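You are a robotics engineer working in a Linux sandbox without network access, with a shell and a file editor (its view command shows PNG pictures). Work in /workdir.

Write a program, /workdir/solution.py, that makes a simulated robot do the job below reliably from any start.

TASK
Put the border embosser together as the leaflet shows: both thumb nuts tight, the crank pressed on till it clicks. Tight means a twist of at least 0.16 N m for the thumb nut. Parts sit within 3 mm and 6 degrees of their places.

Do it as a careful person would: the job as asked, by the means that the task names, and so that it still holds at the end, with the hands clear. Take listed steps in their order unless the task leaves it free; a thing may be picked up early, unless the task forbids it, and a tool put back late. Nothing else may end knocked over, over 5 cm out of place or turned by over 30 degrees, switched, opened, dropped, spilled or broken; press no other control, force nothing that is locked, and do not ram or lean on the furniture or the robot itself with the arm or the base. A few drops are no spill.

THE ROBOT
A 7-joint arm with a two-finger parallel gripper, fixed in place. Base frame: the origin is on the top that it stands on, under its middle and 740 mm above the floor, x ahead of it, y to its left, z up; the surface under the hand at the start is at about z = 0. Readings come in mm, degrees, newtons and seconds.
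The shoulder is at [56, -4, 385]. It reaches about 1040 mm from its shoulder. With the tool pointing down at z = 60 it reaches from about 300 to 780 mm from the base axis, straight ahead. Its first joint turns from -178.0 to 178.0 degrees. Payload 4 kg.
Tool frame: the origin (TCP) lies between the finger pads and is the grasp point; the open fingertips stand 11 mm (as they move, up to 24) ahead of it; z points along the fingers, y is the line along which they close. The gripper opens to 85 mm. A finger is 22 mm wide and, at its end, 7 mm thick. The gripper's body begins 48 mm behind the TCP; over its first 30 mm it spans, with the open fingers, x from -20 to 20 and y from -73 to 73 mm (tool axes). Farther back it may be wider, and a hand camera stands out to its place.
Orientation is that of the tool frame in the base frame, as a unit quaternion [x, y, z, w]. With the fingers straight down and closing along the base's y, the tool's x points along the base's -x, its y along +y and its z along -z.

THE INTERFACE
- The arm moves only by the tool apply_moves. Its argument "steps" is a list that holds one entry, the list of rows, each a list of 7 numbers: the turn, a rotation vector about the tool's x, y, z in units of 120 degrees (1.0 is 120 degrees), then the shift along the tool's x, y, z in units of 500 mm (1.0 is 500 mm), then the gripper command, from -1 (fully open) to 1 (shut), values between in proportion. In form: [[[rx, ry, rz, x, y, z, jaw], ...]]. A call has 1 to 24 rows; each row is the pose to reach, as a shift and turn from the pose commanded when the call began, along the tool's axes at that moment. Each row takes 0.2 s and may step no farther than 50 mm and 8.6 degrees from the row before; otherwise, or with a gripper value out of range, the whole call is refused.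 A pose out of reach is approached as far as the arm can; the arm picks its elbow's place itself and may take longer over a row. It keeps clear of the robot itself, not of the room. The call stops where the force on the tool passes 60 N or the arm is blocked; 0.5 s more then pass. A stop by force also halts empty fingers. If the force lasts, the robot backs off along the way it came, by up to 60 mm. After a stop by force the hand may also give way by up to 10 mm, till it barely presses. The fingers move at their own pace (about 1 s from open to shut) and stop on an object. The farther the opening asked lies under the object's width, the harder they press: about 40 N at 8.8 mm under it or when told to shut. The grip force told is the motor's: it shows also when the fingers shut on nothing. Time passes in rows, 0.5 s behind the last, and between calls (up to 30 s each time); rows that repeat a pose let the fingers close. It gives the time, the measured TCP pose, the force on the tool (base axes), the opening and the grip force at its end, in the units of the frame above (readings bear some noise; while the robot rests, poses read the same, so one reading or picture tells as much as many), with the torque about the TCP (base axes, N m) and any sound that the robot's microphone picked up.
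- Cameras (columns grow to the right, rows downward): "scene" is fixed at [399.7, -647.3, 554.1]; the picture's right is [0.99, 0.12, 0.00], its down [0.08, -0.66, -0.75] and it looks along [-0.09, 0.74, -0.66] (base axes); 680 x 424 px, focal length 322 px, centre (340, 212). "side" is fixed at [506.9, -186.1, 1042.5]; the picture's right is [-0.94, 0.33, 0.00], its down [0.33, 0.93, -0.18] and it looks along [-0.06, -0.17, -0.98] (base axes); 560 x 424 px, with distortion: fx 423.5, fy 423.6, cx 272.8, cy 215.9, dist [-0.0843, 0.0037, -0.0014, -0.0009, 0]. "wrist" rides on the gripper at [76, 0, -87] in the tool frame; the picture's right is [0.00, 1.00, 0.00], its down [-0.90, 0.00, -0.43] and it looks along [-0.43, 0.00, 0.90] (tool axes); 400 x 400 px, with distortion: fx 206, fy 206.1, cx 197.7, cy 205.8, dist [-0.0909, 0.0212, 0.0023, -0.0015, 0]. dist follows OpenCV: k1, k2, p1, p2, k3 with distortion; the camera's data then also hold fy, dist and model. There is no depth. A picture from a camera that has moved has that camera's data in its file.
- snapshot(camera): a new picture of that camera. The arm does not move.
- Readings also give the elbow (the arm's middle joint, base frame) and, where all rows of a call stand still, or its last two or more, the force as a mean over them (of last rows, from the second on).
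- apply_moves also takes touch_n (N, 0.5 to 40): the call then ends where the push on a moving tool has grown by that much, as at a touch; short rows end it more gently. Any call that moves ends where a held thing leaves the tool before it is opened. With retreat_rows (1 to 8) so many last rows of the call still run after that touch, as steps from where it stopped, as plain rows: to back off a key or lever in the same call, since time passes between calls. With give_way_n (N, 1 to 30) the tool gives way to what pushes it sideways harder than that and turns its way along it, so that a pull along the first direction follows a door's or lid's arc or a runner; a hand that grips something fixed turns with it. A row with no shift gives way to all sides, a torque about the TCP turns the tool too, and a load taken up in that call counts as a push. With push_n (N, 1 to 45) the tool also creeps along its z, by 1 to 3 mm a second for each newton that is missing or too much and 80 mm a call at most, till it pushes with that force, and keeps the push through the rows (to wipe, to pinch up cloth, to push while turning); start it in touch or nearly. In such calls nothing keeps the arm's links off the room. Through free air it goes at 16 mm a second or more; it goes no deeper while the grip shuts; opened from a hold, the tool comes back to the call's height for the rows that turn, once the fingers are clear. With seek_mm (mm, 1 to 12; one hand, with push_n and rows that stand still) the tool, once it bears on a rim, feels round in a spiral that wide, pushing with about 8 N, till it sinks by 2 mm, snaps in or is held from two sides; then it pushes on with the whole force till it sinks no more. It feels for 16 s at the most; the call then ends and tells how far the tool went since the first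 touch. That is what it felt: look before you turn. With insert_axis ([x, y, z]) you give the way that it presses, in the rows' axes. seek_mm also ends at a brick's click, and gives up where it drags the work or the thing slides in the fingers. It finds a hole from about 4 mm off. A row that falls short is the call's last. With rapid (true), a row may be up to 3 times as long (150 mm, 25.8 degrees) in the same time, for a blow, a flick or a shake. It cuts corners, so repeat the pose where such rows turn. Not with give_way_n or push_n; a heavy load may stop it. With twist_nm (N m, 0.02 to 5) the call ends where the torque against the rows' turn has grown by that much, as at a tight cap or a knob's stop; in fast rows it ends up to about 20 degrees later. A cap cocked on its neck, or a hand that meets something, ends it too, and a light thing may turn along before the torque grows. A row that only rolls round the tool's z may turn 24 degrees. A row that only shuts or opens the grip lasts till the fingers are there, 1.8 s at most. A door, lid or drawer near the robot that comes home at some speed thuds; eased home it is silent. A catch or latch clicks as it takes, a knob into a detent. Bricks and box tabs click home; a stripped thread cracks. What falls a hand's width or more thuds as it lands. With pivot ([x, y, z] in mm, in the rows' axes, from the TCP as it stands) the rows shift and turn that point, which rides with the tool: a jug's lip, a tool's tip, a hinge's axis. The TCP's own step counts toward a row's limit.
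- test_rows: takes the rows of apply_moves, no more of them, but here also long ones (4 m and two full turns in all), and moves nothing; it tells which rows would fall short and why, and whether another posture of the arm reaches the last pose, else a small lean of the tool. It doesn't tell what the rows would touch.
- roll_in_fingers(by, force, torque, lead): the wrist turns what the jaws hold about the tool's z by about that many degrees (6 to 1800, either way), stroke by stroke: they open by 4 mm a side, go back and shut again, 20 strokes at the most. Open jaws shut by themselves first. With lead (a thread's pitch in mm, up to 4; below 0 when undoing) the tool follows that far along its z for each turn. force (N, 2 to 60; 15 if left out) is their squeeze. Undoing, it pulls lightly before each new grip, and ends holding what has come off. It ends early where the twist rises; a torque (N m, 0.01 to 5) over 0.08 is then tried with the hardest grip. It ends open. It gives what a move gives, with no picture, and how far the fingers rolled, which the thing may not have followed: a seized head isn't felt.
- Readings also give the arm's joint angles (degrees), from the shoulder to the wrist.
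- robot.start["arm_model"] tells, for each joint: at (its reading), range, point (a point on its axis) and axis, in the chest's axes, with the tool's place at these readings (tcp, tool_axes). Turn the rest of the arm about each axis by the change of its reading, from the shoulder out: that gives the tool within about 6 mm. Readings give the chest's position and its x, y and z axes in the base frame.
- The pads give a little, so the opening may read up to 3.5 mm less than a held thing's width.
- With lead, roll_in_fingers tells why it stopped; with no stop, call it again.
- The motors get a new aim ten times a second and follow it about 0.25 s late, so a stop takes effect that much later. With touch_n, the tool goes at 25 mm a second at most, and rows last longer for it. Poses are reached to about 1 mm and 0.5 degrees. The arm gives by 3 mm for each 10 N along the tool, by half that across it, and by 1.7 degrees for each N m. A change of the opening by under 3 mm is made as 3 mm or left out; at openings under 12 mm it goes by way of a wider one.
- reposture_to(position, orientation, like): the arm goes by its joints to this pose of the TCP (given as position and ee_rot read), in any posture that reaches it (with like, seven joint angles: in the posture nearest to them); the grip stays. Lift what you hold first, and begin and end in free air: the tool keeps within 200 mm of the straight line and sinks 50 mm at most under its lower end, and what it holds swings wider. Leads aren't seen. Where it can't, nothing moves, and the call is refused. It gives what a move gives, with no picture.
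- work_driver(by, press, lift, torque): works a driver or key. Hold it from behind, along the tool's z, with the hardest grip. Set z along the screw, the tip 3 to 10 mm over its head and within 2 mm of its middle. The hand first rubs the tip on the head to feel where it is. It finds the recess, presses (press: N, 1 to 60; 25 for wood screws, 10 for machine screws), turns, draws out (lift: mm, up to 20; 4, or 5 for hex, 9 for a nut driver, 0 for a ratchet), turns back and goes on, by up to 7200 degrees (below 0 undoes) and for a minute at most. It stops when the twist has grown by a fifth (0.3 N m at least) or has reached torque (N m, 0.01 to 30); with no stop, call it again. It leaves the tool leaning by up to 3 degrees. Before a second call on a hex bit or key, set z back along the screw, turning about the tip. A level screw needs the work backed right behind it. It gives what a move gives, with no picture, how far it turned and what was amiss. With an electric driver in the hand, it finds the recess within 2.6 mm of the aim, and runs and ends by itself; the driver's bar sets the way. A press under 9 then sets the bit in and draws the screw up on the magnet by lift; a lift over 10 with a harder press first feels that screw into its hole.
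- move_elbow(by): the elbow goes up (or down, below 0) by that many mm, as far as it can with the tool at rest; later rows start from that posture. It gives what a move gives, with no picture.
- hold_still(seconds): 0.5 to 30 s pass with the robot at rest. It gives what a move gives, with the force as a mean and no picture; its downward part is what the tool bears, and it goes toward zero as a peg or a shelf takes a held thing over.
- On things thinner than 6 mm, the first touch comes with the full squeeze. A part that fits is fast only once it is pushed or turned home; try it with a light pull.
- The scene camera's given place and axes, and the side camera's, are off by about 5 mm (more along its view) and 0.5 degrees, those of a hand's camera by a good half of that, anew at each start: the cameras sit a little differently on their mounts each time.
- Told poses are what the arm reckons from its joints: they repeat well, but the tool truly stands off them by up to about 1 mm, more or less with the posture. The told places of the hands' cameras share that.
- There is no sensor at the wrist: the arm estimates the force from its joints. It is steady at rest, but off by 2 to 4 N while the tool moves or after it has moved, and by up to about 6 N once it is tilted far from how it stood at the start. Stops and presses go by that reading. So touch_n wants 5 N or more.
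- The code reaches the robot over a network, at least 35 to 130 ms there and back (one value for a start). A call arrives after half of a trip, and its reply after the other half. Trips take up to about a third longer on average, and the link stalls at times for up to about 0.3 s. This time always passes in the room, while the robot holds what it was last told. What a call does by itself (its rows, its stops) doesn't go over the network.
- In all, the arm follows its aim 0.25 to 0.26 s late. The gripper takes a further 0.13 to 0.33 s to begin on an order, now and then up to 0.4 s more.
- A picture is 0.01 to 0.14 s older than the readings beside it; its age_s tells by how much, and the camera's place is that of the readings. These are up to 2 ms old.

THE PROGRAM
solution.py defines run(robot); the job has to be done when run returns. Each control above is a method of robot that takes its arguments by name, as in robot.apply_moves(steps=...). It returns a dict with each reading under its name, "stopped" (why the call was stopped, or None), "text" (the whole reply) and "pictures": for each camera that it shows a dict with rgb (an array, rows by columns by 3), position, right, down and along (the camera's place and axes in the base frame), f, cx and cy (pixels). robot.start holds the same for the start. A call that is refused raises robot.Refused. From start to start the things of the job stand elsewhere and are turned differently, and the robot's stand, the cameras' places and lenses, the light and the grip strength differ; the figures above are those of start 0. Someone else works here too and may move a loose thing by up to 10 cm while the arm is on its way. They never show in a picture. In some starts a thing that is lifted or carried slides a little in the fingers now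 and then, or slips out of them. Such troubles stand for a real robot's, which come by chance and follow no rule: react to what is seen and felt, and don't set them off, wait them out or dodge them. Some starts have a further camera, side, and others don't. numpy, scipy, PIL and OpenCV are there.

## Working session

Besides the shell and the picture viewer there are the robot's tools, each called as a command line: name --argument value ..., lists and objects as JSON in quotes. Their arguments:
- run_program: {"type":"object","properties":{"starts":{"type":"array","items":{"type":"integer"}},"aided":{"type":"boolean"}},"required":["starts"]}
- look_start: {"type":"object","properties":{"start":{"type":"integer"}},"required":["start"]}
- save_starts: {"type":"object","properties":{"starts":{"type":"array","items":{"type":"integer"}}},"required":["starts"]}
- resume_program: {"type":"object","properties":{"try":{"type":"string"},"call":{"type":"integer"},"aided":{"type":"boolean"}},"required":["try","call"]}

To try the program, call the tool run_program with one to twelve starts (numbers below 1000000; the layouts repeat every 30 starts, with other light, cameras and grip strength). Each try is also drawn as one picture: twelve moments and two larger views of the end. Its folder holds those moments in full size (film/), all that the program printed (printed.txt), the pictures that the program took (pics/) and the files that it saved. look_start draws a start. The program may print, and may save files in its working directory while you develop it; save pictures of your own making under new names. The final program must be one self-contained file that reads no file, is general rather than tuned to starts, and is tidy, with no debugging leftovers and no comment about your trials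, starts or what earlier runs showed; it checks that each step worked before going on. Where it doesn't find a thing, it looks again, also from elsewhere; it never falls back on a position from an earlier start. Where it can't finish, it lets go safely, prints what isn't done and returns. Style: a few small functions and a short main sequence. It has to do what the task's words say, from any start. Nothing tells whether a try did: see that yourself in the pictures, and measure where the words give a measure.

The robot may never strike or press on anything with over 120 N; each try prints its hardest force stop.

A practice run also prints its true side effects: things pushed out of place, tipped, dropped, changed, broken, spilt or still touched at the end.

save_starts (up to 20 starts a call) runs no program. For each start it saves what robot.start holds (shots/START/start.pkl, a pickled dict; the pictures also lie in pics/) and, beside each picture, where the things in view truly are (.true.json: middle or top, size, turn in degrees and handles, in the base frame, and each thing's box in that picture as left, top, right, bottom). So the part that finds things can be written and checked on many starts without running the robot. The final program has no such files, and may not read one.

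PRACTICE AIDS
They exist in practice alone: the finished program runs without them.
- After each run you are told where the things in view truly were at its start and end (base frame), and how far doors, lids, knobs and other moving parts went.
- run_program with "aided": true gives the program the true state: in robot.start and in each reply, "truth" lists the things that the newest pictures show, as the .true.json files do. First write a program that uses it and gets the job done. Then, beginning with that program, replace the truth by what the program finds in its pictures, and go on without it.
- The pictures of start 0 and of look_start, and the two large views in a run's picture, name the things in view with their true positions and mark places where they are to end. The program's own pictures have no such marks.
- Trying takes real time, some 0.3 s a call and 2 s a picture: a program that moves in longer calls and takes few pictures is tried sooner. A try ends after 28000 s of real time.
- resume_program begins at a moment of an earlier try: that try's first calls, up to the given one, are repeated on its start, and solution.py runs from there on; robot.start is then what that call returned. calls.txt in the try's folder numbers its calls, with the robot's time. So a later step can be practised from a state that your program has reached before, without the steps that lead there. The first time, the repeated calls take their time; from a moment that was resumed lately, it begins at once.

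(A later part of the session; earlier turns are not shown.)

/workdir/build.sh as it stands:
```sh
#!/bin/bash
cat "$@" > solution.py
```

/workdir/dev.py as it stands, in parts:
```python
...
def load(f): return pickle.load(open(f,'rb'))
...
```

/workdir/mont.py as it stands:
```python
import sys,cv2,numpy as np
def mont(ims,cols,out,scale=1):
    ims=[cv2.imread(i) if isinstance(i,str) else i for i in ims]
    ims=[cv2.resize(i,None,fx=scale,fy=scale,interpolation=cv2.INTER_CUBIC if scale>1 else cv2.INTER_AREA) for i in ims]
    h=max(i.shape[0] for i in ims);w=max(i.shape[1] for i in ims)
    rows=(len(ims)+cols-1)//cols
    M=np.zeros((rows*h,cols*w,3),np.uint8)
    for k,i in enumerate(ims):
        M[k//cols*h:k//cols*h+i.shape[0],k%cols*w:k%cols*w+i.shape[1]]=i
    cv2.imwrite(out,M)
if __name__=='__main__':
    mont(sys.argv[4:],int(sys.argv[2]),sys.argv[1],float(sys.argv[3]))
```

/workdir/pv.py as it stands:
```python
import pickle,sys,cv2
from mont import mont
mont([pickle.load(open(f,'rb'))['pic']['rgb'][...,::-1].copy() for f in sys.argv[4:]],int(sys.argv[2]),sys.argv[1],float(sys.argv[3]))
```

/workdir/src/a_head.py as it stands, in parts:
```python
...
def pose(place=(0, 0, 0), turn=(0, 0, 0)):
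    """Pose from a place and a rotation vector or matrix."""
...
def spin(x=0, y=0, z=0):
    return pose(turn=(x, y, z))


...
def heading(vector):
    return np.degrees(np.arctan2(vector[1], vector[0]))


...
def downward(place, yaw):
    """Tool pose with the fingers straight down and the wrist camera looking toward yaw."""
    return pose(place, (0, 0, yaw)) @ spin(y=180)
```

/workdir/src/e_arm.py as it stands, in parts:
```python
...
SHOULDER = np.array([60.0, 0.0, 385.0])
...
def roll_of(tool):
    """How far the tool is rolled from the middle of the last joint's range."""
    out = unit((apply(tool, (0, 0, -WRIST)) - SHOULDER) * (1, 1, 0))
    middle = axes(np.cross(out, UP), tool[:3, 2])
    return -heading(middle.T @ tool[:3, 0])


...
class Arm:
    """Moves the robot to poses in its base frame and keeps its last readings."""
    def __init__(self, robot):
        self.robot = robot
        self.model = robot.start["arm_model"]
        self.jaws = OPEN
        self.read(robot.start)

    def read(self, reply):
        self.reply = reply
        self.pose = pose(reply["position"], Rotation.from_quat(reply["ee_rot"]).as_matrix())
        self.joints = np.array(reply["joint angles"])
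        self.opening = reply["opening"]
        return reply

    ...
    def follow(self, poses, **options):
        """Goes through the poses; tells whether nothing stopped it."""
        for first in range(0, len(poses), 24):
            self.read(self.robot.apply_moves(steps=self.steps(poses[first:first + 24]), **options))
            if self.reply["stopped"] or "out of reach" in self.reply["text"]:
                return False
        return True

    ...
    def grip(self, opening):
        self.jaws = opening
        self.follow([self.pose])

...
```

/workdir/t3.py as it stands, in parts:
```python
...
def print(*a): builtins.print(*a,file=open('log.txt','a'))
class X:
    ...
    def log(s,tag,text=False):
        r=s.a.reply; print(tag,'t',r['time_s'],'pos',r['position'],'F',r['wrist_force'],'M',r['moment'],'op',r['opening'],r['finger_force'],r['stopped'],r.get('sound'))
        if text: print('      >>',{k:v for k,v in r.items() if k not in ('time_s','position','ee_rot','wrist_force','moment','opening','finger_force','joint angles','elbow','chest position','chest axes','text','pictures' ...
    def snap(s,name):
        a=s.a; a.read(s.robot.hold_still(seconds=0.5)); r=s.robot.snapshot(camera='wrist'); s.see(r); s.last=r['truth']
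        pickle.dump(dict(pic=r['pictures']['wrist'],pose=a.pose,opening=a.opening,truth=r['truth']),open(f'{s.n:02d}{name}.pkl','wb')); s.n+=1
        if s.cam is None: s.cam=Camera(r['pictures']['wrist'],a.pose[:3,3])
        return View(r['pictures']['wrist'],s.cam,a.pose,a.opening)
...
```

```bash
cd /workdir && grep -v '^      >> {} \[\]' runs/012_start52/log.txt | grep -v '  at t\|lifted\|  fit\|  over' | sed 's/stopped in row \([0-9]*\): the force on the tool changed.*got/TOUCH\1/; s/, .bronze bush./,/g' | grep -v "^      >> {} \['TOUCH" | cut -c1-330
```

```text
  repose
B [462.6   3.2   8. ] 134.87169526106035
== bronze bush [641.0, -232.0, 16.0]
   err [ 0.5 -0.4 -0.5] [ 0.5 -0.4 -0.5] [-0.4  0.8 -0.4] [ 0.3 -0.3  0.9] [-0.2 -0.1 -0.2]
  grip t 38.9 pos [640.5, -231.8, 39.7] F [0.6, 1.0, 0.4] M [-0.38, 0.19, 0.09] op 21.7 37.0 None None
   err [-1.2  0.6 -0.1] [-1.1  0.4 -0.3] [ 0.6 -0.2 -0.3] [-0.   0.2 -0.1] [ 0.1 -0.3 -0.1]
  down dz -0.8 t 51.3 pos [473.5, -7.7, 48.2] F [1.1, -0.1, 0.3] M [-0.1, 0.17, 0.23] op 21.7 37.0 TOUCH4 None
      >> {'stopped in row 4': "the force on the tool changed by as much as was asked; the commanded pose now lies on the row's line, as far along as the tool got"} ["TOUCH4"]
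  truth [('bronze bush', array([-15.3,  -0.9,  17. ]), 0), ('bronze bush', array([-126.3,  -11.8,    8. ]), 0)]
== bronze bush [324.0, 270.0, 16.0]
   err [-0.9  0.7 -0.3] [-0.9  0.8 -0.4] [ 0.2 -0.3  0.3] [ 0.2 -0.3  0.2] [-0.  0. -0.]
  grip t 72.1 pos [323.4, 270.3, 40.1] F [1.2, 0.3, 0.5] M [-0.18, 0.2, 0.05] op 22.0 37.0 None None
   err [0.1 0.3 0.1] [ 0.2  0.1 -0.1] [0.2 0.1 0.1] [ 0.5  0.9 -0.8] [-0.   0.3 -0.1]
  down dz -0.5 t 85.5 pos [451.5, 14.2, 48.5] F [-0.3, 0.4, 1.3] M [-0.18, -0.1, 0.28] op 22.0 36.7 TOUCH4 None
      >> {'stopped in row 4': "the force on the tool changed by as much as was asked; the commanded pose now lies on the row's line, as far along as the tool got"} ["TOUCH4"]
  truth [('bronze bush', array([-15.3,  -0.9,  17. ]), 0), ('bronze bush', array([15.8, -0.9, 17. ]), 0), ('bronze bush', array([-126.3,  -11.8,    8. ]), 0)]
== rubber roller [370.0, 74.0, 42.0]
   err [0.3 0.4 0. ] [ 0.4  0.5 -0.1] [ 0.  -0.1 -0.1] [-0.3 -0.   0.2] [-0.2 -0.1 -0. ]
  grip t 105.3 pos [369.0, 74.1, 61.2] F [0.5, -0.3, 0.6] M [0.02, -0.05, 0.2] op 29.7 37.2 None None
   err [-0.1  0.3  0.1] [-0.   0.2 -0.1] [-0.   0.2  0.2] [ 0.6 -0.1 -0.7] [-0.3 -0.  -0.4]
  down dz -0.9 t 118.2 pos [473.0, -7.2, 70.1] F [-1.2, 0.5, 0.4] M [-0.39, -0.11, 0.29] op 29.7 37.5 TOUCH6 None
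      >> {'stopped in row 6': "the force on the tool changed by as much as was asked; the commanded pose now lies on the row's line, as far along as the tool got"} ["TOUCH6"]
  truth [('rubber roller', array([-15.3,  -0.9,  43. ]), 0)]
== brass pattern roller [410.0, -62.0, 51.0]
   err [ 0.4 -0.1  0.5] [ 0.5 -0.1  0.3] [ 0.4 -0.1  0.4] [-0.6 -0.3 -0.7] [-0.1  0.1  0.1]
  grip t 137.1 pos [408.7, -61.7, 62.1] F [0.5, 1.3, 0.3] M [-0.26, 0.15, 0.16] op 29.7 37.5 None None
   err [ 1.  -0.1  0. ] [ 0.9 -0.   0. ] [-0.2  0.5  0.1] [-0.4 -0.6  0.3] [-0.4  0.  -0.4]
  down dz 0.3 t 150.1 pos [451.9, 13.9, 71.3] F [-0.5, -0.2, -1.7] M [0.09, 0.0, 0.33] op 29.7 37.3 TOUCH5 None
      >> {'stopped in row 5': "the force on the tool changed by as much as was asked; the commanded pose now lies on the row's line, as far along as the tool got"} ["TOUCH5"]
  truth [('brass pattern roller', array([14.4, -0.9, 52. ]), 0)]
== strip guide [615.0, -205.0, 34.0]
   err [-0.1 -0.2 -0.1] [-0.  -0.3 -0.1] [-0.  -0.3 -0.1] [ 0.4  0.1 -0.2] [-0.   0.6  0.1]
  grip t 169.5 pos [614.9, -204.9, 63.5] F [-0.1, 1.0, 0.2] M [-0.3, 0.19, 0.28] op 19.9 31.4 None None
   err [-1.2 -0.9  0.4] [-1.2 -0.7  0.3] [0.5 0.9 0.7] [-0.1 -0.3 -0.4] [0.1 0.4 0.3]
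  down dz 0.7 t 181.4 pos [442.6, -17.0, 71.7] F [-0.8, -0.4, 1.0] M [-0.04, -0.17, 0.17] op 19.9 31.2 TOUCH4 None
      >> {'stopped in row 4': "the force on the tool changed by as much as was asked; the commanded pose now lies on the row's line, as far along as the tool got"} ["TOUCH4"]
  truth [('strip guide', array([-0.5, 28.1, 34. ]), 0)]
== strip guide [254.0, 156.0, 34.0]
   err [-0.5  0.5 -0.1] [-0.4  0.6 -0.2] [0.7 0.4 0. ] [-0.4 -0.4  0.1] [-0.1 -0.1  0.1]
  grip t 200.8 pos [253.6, 155.2, 63.1] F [0.1, 0.4, 0.3] M [-0.25, 0.19, 0.1] op 19.9 30.1 None None
   err [-0.2 -0.7  0.4] [-0.3 -0.5  1.4] [ 0.4  0.2 -0.6] [-0.2 -0.5  0.4] [0.4 0.2 0.1]
  down dz 0.1 t 213.0 pos [483.6, 24.2, 71.1] F [0.0, 1.3, 0.8] M [-0.16, 0.12, 0.18] op 19.9 29.5 TOUCH4 None
      >> {'stopped in row 4': "the force on the tool changed by as much as was asked; the commanded pose now lies on the row's line, as far along as the tool got"} ["TOUCH4"]
  truth [('strip guide', array([-0.5, 28.1, 34. ]), 0), ('strip guide', array([ -0.4, -29.9,  34. ]), 0)]
== spacer sleeve [668.0, -145.0, 31.0]
   err [0.2 0.1 0. ] [ 0.3  0.2 -0.3] [ 0.3  0.3 -0.4] [0.2 0.2 1.2] [-0.1 -0.2 -0.3]
  grip t 232.4 pos [668.0, -145.2, 56.3] F [0.7, 0.4, 1.8] M [-0.09, 0.24, 0.02] op 17.8 30.2 None None
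   err [-0.5 -0.2 -0.6] [-0.3 -0.2 -0.6] [-0.4 -0.1  0.7] [ 0.2  1.  -0.5] [ 0.1 -0.  -0.1]
  down dz 54.4 t 244.0 pos [506.9, -41.7, 127.4] F [0.6, 1.4, 1.3] M [-0.22, 0.14, 0.24] op 17.8 29.9 TOUCH6 None
      >> {'stopped in row 6': "the force on the tool changed by as much as was asked; the commanded pose now lies on the row's line, as far along as the tool got"} ["TOUCH6"]
  seek d [ 0.4 -0.  -0.4] t 250.1 pos [506.7, -40.8, 72.6] F [-0.2, 1.1, 1.4] M [-0.19, -0.15, 0.04] op 17.8 29.7 stopped in row 3: it sank and bears again, or is held from two sides; the commanded pose is now the measured one None
      >> {'mean force': [-0.4, 0.48, 5.49], 'the tool went since the first touch': [0.0, 0.7, -54.7], 'stopped in row 3': 'it sank and bears again, or is held from two sides; the commanded pose is now the measured one'} ['stopped in row 3: it sank and bears again, or is held from two sides; the commanded pose is now the measured
  truth [('spacer sleeve', array([-62.7,  -0.3,  39. ]), 0)]
== spacer sleeve [315.0, 209.0, 31.0]
   err [-0.1 -0.2 -0.5] [-0.  -0.2 -0.2] [0.1 0.4 1. ] [ 0.9 -0.4 -0.6] [ 0.1 -0.2  0.2]
  grip t 270.0 pos [314.6, 209.2, 57.9] F [0.2, 0.4, -0.2] M [-0.19, 0.04, 0.2] op 17.8 27.9 None None
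   err [-0.1 -0.1  0.2] [-0.1 -0.1  0.1] [-0.1 -0.1  0.1] [-0.1 -0.1  0.1] [-0.1  0.   0. ]
  down dz 0.7 t 285.1 pos [418.7, 46.7, 73.7] F [0.4, 0.5, 1.1] M [-0.29, 0.24, 0.09] op 17.8 27.9 TOUCH16 None
      >> {'stopped in row 16': "the force on the tool changed by as much as was asked; the commanded pose now lies on the row's line, as far along as the tool got"} ["TOUCH16"]
  truth [('spacer sleeve', array([-62.7,  -0.3,  39. ]), 0), ('spacer sleeve', array([62.5, -0.7, 39. ]), 0)]
== bridge plate [535.0, 76.0, 22.0]
   err [-0.4  0.3  0.8] [-0.4  0.2  0.6] [ 0.9 -0.1 -0.3] [-0.4  0.4 -0.4] [ 0.  -0.3 -0.3]
  grip t 303.3 pos [534.9, 75.7, 42.6] F [1.5, 1.1, 1.3] M [-0.23, 0.29, 0.1] op 30.1 31.7 None None
   err [-0.3 -0.1 -0.2] [-0.3 -0.1 -0.1] [-0.3 -0.1  0.2] [1.1 0.3 0.6] [0.  0.1 0.2]
  down dz 0.2 t 315.5 pos [462.5, 3.9, 95.1] F [-0.4, 0.9, 1.8] M [-0.09, -0.04, 0.31] op 30.1 31.6 TOUCH9 None
      >> {'stopped in row 9': "the force on the tool changed by as much as was asked; the commanded pose now lies on the row's line, as far along as the tool got"} ["TOUCH9"]
  truth [('bridge plate', array([ 0.3, -0.9, 67. ]), 0)]
== bronze bush [560.0, -78.0, 16.0]
   err [-0.5 -0.2  0.3] [-0.3 -0.3  0.1] [ 0.8 -0.2  0.2] [-0.3 -0.3  0.3] [ 0.2  0.1 -0. ]
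  grip t 334.6 pos [559.2, -77.4, 40.1] F [0.3, -0.3, 0.9] M [-0.09, 0.05, 0.28] op 22.0 37.2 None None
   err [-0.3  0.1 -0.1] [-0.3  0.1  0.1] [-0.3  0.1  0.2] [ 0.6 -0.5 -0.7] [ 0.  -0.3 -0.2]
  down dz -0.3 t 346.2 pos [473.9, -7.5, 103.1] F [0.3, 0.6, 0.9] M [-0.29, -0.15, 0.22] op 22.0 37.1 TOUCH5 None
      >> {'stopped in row 5': "the force on the tool changed by as much as was asked; the commanded pose now lies on the row's line, as far along as the tool got"} ["TOUCH5"]
  truth [('bronze bush', array([-15.3,  -0.9,  17. ]), 0), ('bronze bush', array([14.4, -0.9, 17. ]), 0), ('bronze bush', array([-16. ,  -1.6,  71. ]), 0)]
== bronze bush [286.0, 299.0, 16.0]
   err [-0.3 -0.2 -0.4] [-0.3 -0.  -0.5] [ 0.5 -0.8 -0.4] [-0.4  0.1  0.6] [ 0.2  0.4 -0.4]
  grip t 367.1 pos [286.3, 298.3, 39.7] F [1.0, -0.6, -0.2] M [0.05, 0.16, 0.08] op 22.0 37.3 None None
   err [ 0.  -0.9 -1.8] [-0.1 -0.9 -1.7] [ 0.1  0.2 -0.2] [-0.4 -0.6  0. ] [ 0.2 -0.2  0.3]
  down dz -1.0 t 381.4 pos [452.2, 13.8, 102.4] F [0.6, 0.7, 0.1] M [-0.25, 0.15, 0.18] op 22.0 37.4 TOUCH9 None
      >> {'stopped in row 9': "the force on the tool changed by as much as was asked; the commanded pose now lies on the row's line, as far along as the tool got"} ["TOUCH9"]
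  truth [('bronze bush', array([-15.3,  -0.9,  17. ]), 0), ('bronze bush', array([14.4, -0.9, 17. ]), 0), ('bronze bush', array([-16. ,  -1.6,  71. ]), 0), ('bronze bush', array([14.4, -0.9, 71. ]), 0)]
== thumb nut [724.0, -65.0, 15.0]
   err [ 0.6 -0.4  0.1] [ 0.6 -0.3 -0.2] [0.4 0.  0.1] [-0.6 -0.3  0. ] [0.2 0.2 0.1]
  grip t 400.9 pos [722.5, -65.5, 36.5] F [0.2, 0.3, 0.0] M [-0.32, 0.15, 0.25] op 28.0 37.7 None None
   err [1.2 0.7 0.2] [1.2 0.8 0.4] [ 0.   0.  -0.6] [-0.1  0.5  0.4] [-0.2  0.2  0.2]
  down dz 13.5 t 412.1 pos [506.0, -40.2, 119.9] F [-2.0, 2.2, 0.2] M [-0.18, 0.07, 0.27] op 27.6 37.3 TOUCH4 None
      >> {'stopped in row 4': "the force on the tool changed by as much as was asked; the commanded pose now lies on the row's line, as far along as the tool got"} ["TOUCH4"]
  roll dz 11.7 t 476.2 pos [506.6, -40.6, 118.1] F [1.6, 1.0, 0.7] M [-0.25, 0.18, 0.11] op 41.6 0.0 None None
      >> {'mean force': [1.37, 0.98, 0.56], 'fingers rolled': 890.0, 'strokes': 6} []
  roll dz 13.7 t 519.9 pos [503.3, -48.4, 120.1] F [0.3, 0.7, 0.2] M [-0.28, 0.18, 0.13] op 0.0 27.1 the grip shut on nothing None
      >> {'fingers rolled': 360.0, 'strokes': 3} ['stopped: the grip shut on nothing']
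  roll dz 13.7 t 522.0 pos [503.5, -48.5, 120.1] F [0.6, 0.9, 0.1] M [-0.29, 0.17, 0.13] op 0.0 27.7 the jaws are shut, and hold nothing None
      >> {'mean force': [0.44, 0.79, 0.09], 'fingers rolled': 0.0, 'strokes': 0} ['stopped: the jaws are shut, and hold nothing']
  truth [('thumb nut', array([-63.4,  -3.9,  82. ]), 0)]
== thumb nut [604.0, 132.0, 15.0]
   err [0.4 0.3 0.6] [0.5 0.3 0.3] [-0.9 -0.1  0. ] [0.6 0.4 0.1] [ 0.2 -0.1 -0. ]
  grip t 542.3 pos [604.2, 131.1, 36.2] F [0.5, 1.0, 0.3] M [-0.21, 0.11, -0.01] op 28.0 37.3 None None
   err [-0.1 -0.  -0.2] [ 0.  -0.1 -0.3] [ 0.1 -0.  -0.3] [0.  0.  0.9] [0.  0.4 0. ]
  down dz 13.4 t 554.0 pos [418.6, 47.4, 119.8] F [-0.1, -0.6, 1.3] M [0.01, 0.21, 0.23] op 28.0 36.8 TOUCH3 None
      >> {'stopped in row 3': "the force on the tool changed by as much as was asked; the commanded pose now lies on the row's line, as far along as the tool got"} ["TOUCH3"]
  roll dz 11.1 t 618.0 pos [419.7, 47.0, 117.5] F [0.2, 0.1, 0.4] M [0.02, -0.09, 0.14] op 41.6 0.2 None None
      >> {'mean force': [0.1, -0.14, 0.39], 'fingers rolled': 890.0, 'strokes': 6} []
  roll dz 8.4 t 678.2 pos [420.0, 47.4, 114.8] F [-0.7, 0.8, -0.6] M [-0.29, -0.01, 0.03] op 41.6 0.1 None None
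      >> {'mean force': [-0.66, 0.76, -0.45], 'fingers rolled': 720.0, 'strokes': 5} []
  roll dz 7.7 t 754.1 pos [419.3, 45.8, 114.1] F [-0.8, 0.4, -0.1] M [-0.16, 0.03, 0.13] op 41.3 0.1 None None
      >> {'mean force': [-1.11, 0.62, 0.16], 'fingers rolled': 660.0, 'strokes': 6} []
  truth [('thumb nut', array([-63.4,  -3.9,  82. ]), 0), ('thumb nut', array([61.1, -0.8, 78. ]), 0)]
```

```bash
cd /workdir && grep -n 'roll_in' -B4 runs/012_start52/calls.txt | head -30; cat > t4.py <<'EOF'
def run(robot):
    x=X.__new__(X); x.robot=robot; x.truth={}; x.n=0; x.cam=None
    print(list(robot.start))
    x.a=a=Arm(robot); z0=a.pose[2,3]
    def look():
        x.snap('nut'); print('   ',[(u['name'],u['centre'],u['yaw'],u['tilt']) for u in x.last if 'base' in u['name'] or ('nut' in u['name'] and u['centre'][2]>50)])
    a.jaws=19; look()
    for k in range(12):
        a.read(robot.roll_in_fingers(by=180,torque=0.25,lead=3.0)); x.log('roll dz %.1f'%(a.pose[2,3]-z0),True); a.jaws=a.opening; look()
        if a.reply['stopped']: break
    print(a.reply['text'])
EOF
sed -n '1,/^def run/p' t3.py | head -n -1 > xlib.py; ./build.sh src/*.py xlib.py t4.py
```

```text
373-373 409.4 s apply_moves
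374-374 410.6 s hold_still
375-375 410.7 s snapshot
376-376 412.1 s apply_moves
377:377 476.2 s roll_in_fingers
378:378 519.9 s roll_in_fingers
379:379 522.0 s roll_in_fingers
--
406-406 551.5 s apply_moves
407-407 552.6 s hold_still
408-408 552.7 s snapshot
409-409 554.0 s apply_moves
410:410 618.0 s roll_in_fingers
411:411 678.2 s roll_in_fingers
412:412 754.1 s roll_in_fingers
```

```bash
cd /workdir && python3 - <<'EOF'
import pickle
s=pickle.load(open('shots/22/start.pkl','rb'))
open('xmodel.py','w').write('XMODEL='+repr(s['arm_model'])+'\n')
print(s['arm_model'])
EOF
sed -i 's/    print(list(robot.start))/    print(list(robot.start)); robot.start.setdefault("arm_model",XMODEL)/' t4.py; ./build.sh src/*.py xmodel.py xlib.py t4.py
```

```text
{'at': [44.06, 28.52, -7.57, 86.27, 3.96, 65.47, 127.65], 'range': [[-175.0, 175.0], [-126.0, 126.0], [-175.0, 175.0], [2.0, 145.0], [-175.0, 175.0], [-117.0, 117.0], [-175.0, 175.0]], 'point': [[60.0, 0.0, -128.3], [63.7, -3.9, 0.0], [140.4, 61.4, 184.9], [207.6, 135.3, 370.1], [318.5, 289.5, 284.0], [377.2, 365.9, 240.1], [377.1, 366.0, 72.6]], 'axis': [[0.0, 0.0, 1.0], [-0.6954, 0.7186, 0.0], [-0.3431, -0.332, -0.8787], [-0.7725, 0.6319, 0.0629], [-0.5556, -0.7205, 0.4151], [-0.7919, 0.6106, 0.0], [0.0, -0.0001, 1.0]], 'slides': [False, False, False, False, False, False, False], 'tcp': [377.1, 366.0, -69.4], 'tool_axes': [[-1.0, -0.0003, 0.0], [-0.0003, 1.0, 0.0001], [0.0, 0.0001, -1.0]]}
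```

resume_program --try "012_start52" --call 376 --aided true

```text
start 52: the program ran to its end; ended at 667 s after 38 calls; force stops 0; side effects: roll nut0 is still touched; picture: runs/013_start52/film.png
truly, at the start (base frame, mm): bronze bush middle [641.0, -232.0, 16.0], turned 46.0 degrees; bronze bush middle [324.0, 270.0, 16.0], turned -83.0 degrees; bronze bush middle [560.0, -78.0, 16.0], turned 51.0 degrees; bronze bush middle [286.0, 299.0, 16.0], turned -81.0 degrees; brass pattern roller middle [410.0, -62.0, 51.0], turned -165.0 degrees; rubber roller middle [370.0, 74.0, 42.0], turned 140.0 degrees; strip guide middle [615.0, -205.0, 34.0], turned 115.0 degrees; spacer sleeve middle [668.0, -145.0, 31.0], turned 135.0 degrees; strip guide middle [254.0, 156.0, 34.0], turned 155.0 degrees; spacer sleeve middle [315.0, 209.0, 31.0], turned 135.0 degrees; bridge plate middle [535.0, 76.0, 22.0], turned 135.0 degrees; thumb nut middle [724.0, -65.0, 15.0], turned -81.0 degrees; thumb nut middle [604.0, 132.0, 15.0], turned -140.0 degrees; hand crank middle [655.0, 71.0, 17.0], turned 145.0 degrees; border embosser leaflet middle [348.0, -245.0, 133.0], turned 143.0 degrees; embosser base middle [463.0, 4.0, 50.0], turned 135.0 degrees
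truly, at the end (base frame, mm): bronze bush middle [474.0, -8.0, 25.0], turned 24.0 degrees; bronze bush middle [453.0, 14.0, 25.0], turned -173.0 degrees; bronze bush middle [475.0, -8.0, 79.0], turned 15.0 degrees; bronze bush middle [453.0, 14.0, 79.0], turned -180.0 degrees; brass pattern roller middle [453.0, 14.0, 60.0], turned 159.0 degrees; rubber roller middle [474.0, -8.0, 51.0], turned 82.0 degrees; strip guide middle [443.0, -18.0, 42.0], turned 135.0 degrees; spacer sleeve middle [507.0, -41.0, 47.0], turned 103.0 degrees; strip guide middle [484.0, 24.0, 42.0], turned 135.0 degrees; spacer sleeve middle [419.0, 47.0, 47.0], turned 51.0 degrees; bridge plate middle [464.0, 3.0, 75.0], turned 135.0 degrees; thumb nut middle [507.0, -41.0, 87.0], turned -68.0 degrees; thumb nut middle [604.0, 132.0, 15.0], turned -140.0 degrees; hand crank middle [655.0, 71.0, 17.0], turned 145.0 degrees; embosser base middle [463.0, 3.0, 50.0], turned 135.0 degrees; border embosser board middle [498.0, 39.0, 13.0], turned 135.0 degrees
```

```bash
cd /workdir && cut -c1-400 runs/013_start52/log.txt; r=runs/013_start52; python3 pv.py v/a.png 4 1.1 $r/00nut.pkl $r/01nut.pkl $r/04nut.pkl $r/11nut.pkl
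```

```text
['stopped', 'text', 'time_s', 'position', 'ee_rot', 'wrist_force', 'moment', 'opening', 'finger_force', 'joint angles', 'elbow', "joints allow a turn about the tool's z of", 'chest position', 'chest axes', 'stopped in row 4', 'truth', 'pictures', 'arm_model']
    [('thumb nut', [507.0, -41.0, 98.0], -111.0, 0), ('embosser base', [463.0, 4.0, 50.0], 135.0, 0)]
roll dz -0.8 t 432.7 pos [506.2, -40.1, 119.1] F [-0.6, 0.1, -0.3] M [-0.12, -0.01, 0.3] op 41.6 0.0 None None
      >> {'mean force': [-0.58, -0.09, -0.38], 'fingers rolled': 180.0, 'strokes': 3} []
    [('thumb nut', [507.0, -40.0, 93.0], 69.0, 0), ('embosser base', [463.0, 4.0, 50.0], 135.0, 0)]
roll dz -1.3 t 453.9 pos [507.0, -40.6, 118.6] F [0.7, 0.3, -0.1] M [-0.1, 0.06, 0.02] op 41.6 0.1 None None
      >> {'mean force': [0.41, 0.19, 0.0], 'fingers rolled': 180.0, 'strokes': 3} []
    [('thumb nut', [507.0, -40.0, 93.0], -110.0, 0), ('embosser base', [463.0, 4.0, 50.0], 135.0, 0)]
roll dz -2.1 t 474.6 pos [506.9, -40.5, 117.8] F [-1.1, 1.1, 0.3] M [-0.16, -0.17, 0.21] op 41.6 0.0 None None
      >> {'mean force': [-1.18, 1.14, 0.32], 'fingers rolled': 180.0, 'strokes': 3} []
    [('thumb nut', [507.0, -40.0, 92.0], 69.0, 0), ('embosser base', [463.0, 4.0, 50.0], 135.0, 0)]
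roll dz -2.6 t 495.5 pos [506.6, -40.0, 117.3] F [0.9, 0.5, 0.1] M [-0.06, -0.01, 0.12] op 41.6 0.0 None None
      >> {'mean force': [0.84, 0.27, 0.06], 'fingers rolled': 180.0, 'strokes': 3} []
    [('thumb nut', [507.0, -40.0, 91.0], -111.0, 0), ('embosser base', [463.0, 4.0, 50.0], 135.0, 0)]
roll dz -3.7 t 516.5 pos [507.0, -39.7, 116.2] F [-0.2, -0.4, -0.1] M [0.09, 0.03, 0.08] op 41.6 0.1 None None
      >> {'mean force': [-0.07, -0.34, -0.04], 'fingers rolled': 180.0, 'strokes': 3} []
    [('thumb nut', [507.0, -40.0, 91.0], 69.0, 0), ('embosser base', [463.0, 4.0, 50.0], 135.0, 0)]
roll dz -4.1 t 537.5 pos [507.4, -40.0, 115.8] F [-0.6, 0.3, -0.4] M [-0.1, -0.09, -0.04] op 41.6 0.0 None None
      >> {'mean force': [-0.46, 0.2, -0.23], 'fingers rolled': 180.0, 'strokes': 3} []
    [('thumb nut', [507.0, -40.0, 90.0], -111.0, 0), ('embosser base', [463.0, 4.0, 50.0], 135.0, 0)]
roll dz -4.5 t 558.7 pos [507.1, -39.6, 115.4] F [-0.6, 0.5, 0.8] M [-0.15, -0.01, 0.22] op 41.6 0.1 None None
      >> {'mean force': [-0.58, 0.45, 0.58], 'fingers rolled': 180.0, 'strokes': 3} []
    [('thumb nut', [507.0, -40.0, 90.0], 69.0, 0), ('embosser base', [463.0, 4.0, 50.0], 135.0, 0)]
roll dz -4.9 t 580.1 pos [506.9, -39.2, 115.0] F [0.1, 0.0, 0.5] M [-0.16, 0.14, 0.1] op 41.6 0.1 None None
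      >> {'mean force': [0.24, 0.09, 0.43], 'fingers rolled': 180.0, 'strokes': 3} []
    [('thumb nut', [507.0, -40.0, 89.0], -111.0, 0), ('embosser base', [463.0, 4.0, 50.0], 135.0, 0)]
roll dz -5.6 t 601.3 pos [507.1, -40.1, 114.3] F [0.9, 0.3, -0.4] M [-0.13, 0.11, 0.11] op 41.6 0.1 None None
      >> {'mean force': [0.9, 0.51, -0.3], 'fingers rolled': 180.0, 'strokes': 3} []
    [('thumb nut', [507.0, -40.0, 88.0], 68.0, 0), ('embosser base', [463.0, 4.0, 50.0], 135.0, 0)]
roll dz -6.0 t 622.2 pos [507.3, -39.6, 113.9] F [-0.3, 0.4, 1.2] M [-0.12, -0.1, 0.02] op 41.6 0.1 None None
      >> {'mean force': [-0.21, 0.46, 1.34], 'fingers rolled': 180.0, 'strokes': 3} []
    [('thumb nut', [507.0, -40.0, 88.0], -112.0, 0), ('embosser base', [463.0, 4.0, 50.0], 135.0, 0)]
roll dz -6.3 t 643.5 pos [507.7, -39.1, 113.6] F [-0.5, 0.0, -0.5] M [-0.01, 0.15, 0.14] op 41.3 0.1 None None
      >> {'mean force': [-0.53, 0.17, -0.26], 'fingers rolled': 180.0, 'strokes': 3} []
    [('thumb nut', [507.0, -40.0, 87.0], 68.0, 0), ('embosser base', [463.0, 4.0, 50.0], 135.0, 0)]
roll dz -1.7 t 665.7 pos [508.9, -38.7, 118.2] F [-1.3, 0.1, 1.7] M [-0.23, -0.14, 0.12] op 0.0 21.8 the grip shut on nothing None
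      >> {'mean force': [-0.7, 0.0, 3.15], 'fingers rolled': 134.0, 'strokes': 2} ['stopped: the grip shut on nothing']
    [('thumb nut', [507.0, -41.0, 87.0], -68.0, 0), ('embosser base', [463.0, 3.0, 50.0], 135.0, 0)]
time_s: 666.9
position: [509.0, -38.8, 118.2]
ee_rot: [-0.479, 0.876, -0.014, -0.043]
wrist_force: [-1.3, 0.0, 1.8]
mean force: [-1.39, 0.12, 1.71]
moment: [-0.21, -0.14, 0.11]
opening: 0.0
finger_force: 21.2
joint angles: [20.5, 48.4, 35.9, 102.9, -33.1, 43.1, -90.6]
elbow: [359.0, 105.1, 660.9]
chest position: [0.0, 0.1, 384.8]
chest axes: [[1.0, 0.0, 0.0], [0.0, 1.0, 0.0], [0.0, 0.0, 1.0]]
```

View /workdir/v/a.png

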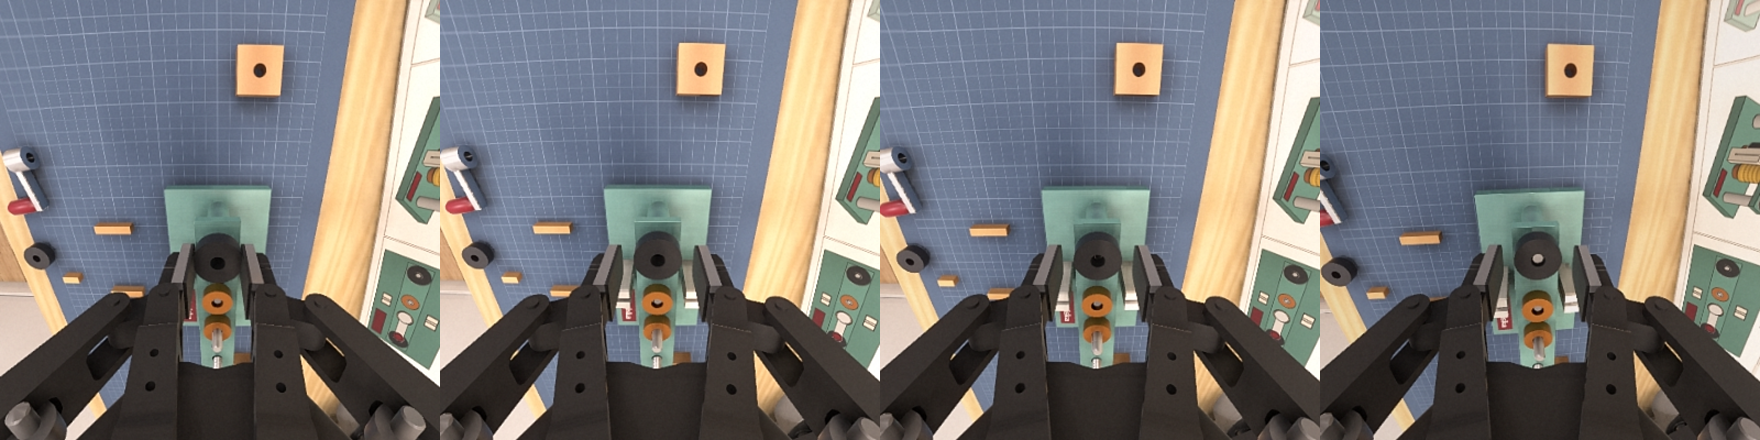

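```bash
cd /workdir
cat > t4.py <<'EOF'
def run(robot):
    x=X.__new__(X); x.robot=robot; x.truth={}; x.n=0; x.cam=None
    x.a=a=Arm(robot); z0=a.pose[2,3]
    def look():
        x.snap('nut'); print('   ',[(u['name'],u['centre'],u['yaw'],u['tilt']) for u in x.last if 'base' in u['name'] or ('nut' in u['name'] and u['centre'][2]>50)])
    a.grip(38); look()
    c=np.array([506.6,-40.5,0]); az=heading(c-SHOULDER)+180
    zb=86.7
    def at(roll,z): return downward(c+(0,0,max(z,79)+3+23),az-roll)
    done=False
    for k in range(11):
        a.jaws=38; a.follow([at(r,zb) for r in np.linspace(-roll_of(a.pose),-130,14)]+[at(-130,zb)]); a.grip(22); m0=a.reply['moment']
        n=13 if zb>80.2 else 24; top=130 if n==13 else 110
        a.follow([at(r,zb-(r+130)/360*1.25) for r in np.linspace(-130,top,n+1)[1:]],twist_nm=0.15)
        turned=-roll_of(a.pose)+130; zb-=turned/360*1.25; x.log(f'stroke {k} turned {turned:.0f} zb {zb:.1f} m0 {m0} J {a.joints}',False)
        if a.reply['stopped']:
            look()
            for j in range(12):
                a.follow([a.pose@spin(z=3)]*3); x.log('   +3 roll %.1f'%-roll_of(a.pose))
                if j%4==3: look()
                if abs(a.reply['moment'][2])>0.7: break
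            done=True
        a.grip(38); x.log('   open'); look()
        if done and zb<79.5: break
        done=False
EOF
./build.sh src/*.py xlib.py t4.py
```

```text
(no output)
```

resume_program --try "012_start52" --call 376 --aided true

```text
start 52: the program ran to its end; ended at 701 s after 229 calls; force stops 0; side effects: none; picture: runs/014_start52/film.png
truly, at the start (base frame, mm): bronze bush middle [641.0, -232.0, 16.0], turned 46.0 degrees; bronze bush middle [324.0, 270.0, 16.0], turned -83.0 degrees; bronze bush middle [560.0, -78.0, 16.0], turned 51.0 degrees; bronze bush middle [286.0, 299.0, 16.0], turned -81.0 degrees; brass pattern roller middle [410.0, -62.0, 51.0], turned -165.0 degrees; rubber roller middle [370.0, 74.0, 42.0], turned 140.0 degrees; strip guide middle [615.0, -205.0, 34.0], turned 115.0 degrees; spacer sleeve middle [668.0, -145.0, 31.0], turned 135.0 degrees; strip guide middle [254.0, 156.0, 34.0], turned 155.0 degrees; spacer sleeve middle [315.0, 209.0, 31.0], turned 135.0 degrees; bridge plate middle [535.0, 76.0, 22.0], turned 135.0 degrees; thumb nut middle [724.0, -65.0, 15.0], turned -81.0 degrees; thumb nut middle [604.0, 132.0, 15.0], turned -140.0 degrees; hand crank middle [655.0, 71.0, 17.0], turned 145.0 degrees; border embosser leaflet middle [348.0, -245.0, 133.0], turned 143.0 degrees; embosser base middle [463.0, 4.0, 50.0], turned 135.0 degrees
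truly, at the end (base frame, mm): bronze bush middle [475.0, -7.0, 79.0], turned 15.0 degrees; bronze bush middle [453.0, 14.0, 79.0], turned -180.0 degrees; brass pattern roller middle [453.0, 14.0, 60.0], turned 160.0 degrees; rubber roller middle [475.0, -8.0, 51.0], turned 82.0 degrees; strip guide middle [443.0, -17.0, 42.0], turned 135.0 degrees; spacer sleeve middle [507.0, -41.0, 47.0], turned 103.0 degrees; strip guide middle [484.0, 24.0, 42.0], turned 135.0 degrees; spacer sleeve middle [419.0, 48.0, 47.0], turned 51.0 degrees; bridge plate middle [464.0, 3.0, 75.0], turned 135.0 degrees; thumb nut middle [507.0, -40.0, 86.0], turned -95.0 degrees; thumb nut middle [604.0, 132.0, 15.0], turned -140.0 degrees; hand crank middle [655.0, 71.0, 17.0], turned 145.0 degrees; embosser base middle [463.0, 4.0, 50.0], turned 135.0 degrees; border embosser board middle [499.0, 39.0, 13.0], turned 135.0 degrees; border embosser leaflet middle [348.0, -245.0, 133.0], turned 143.0 degrees
```

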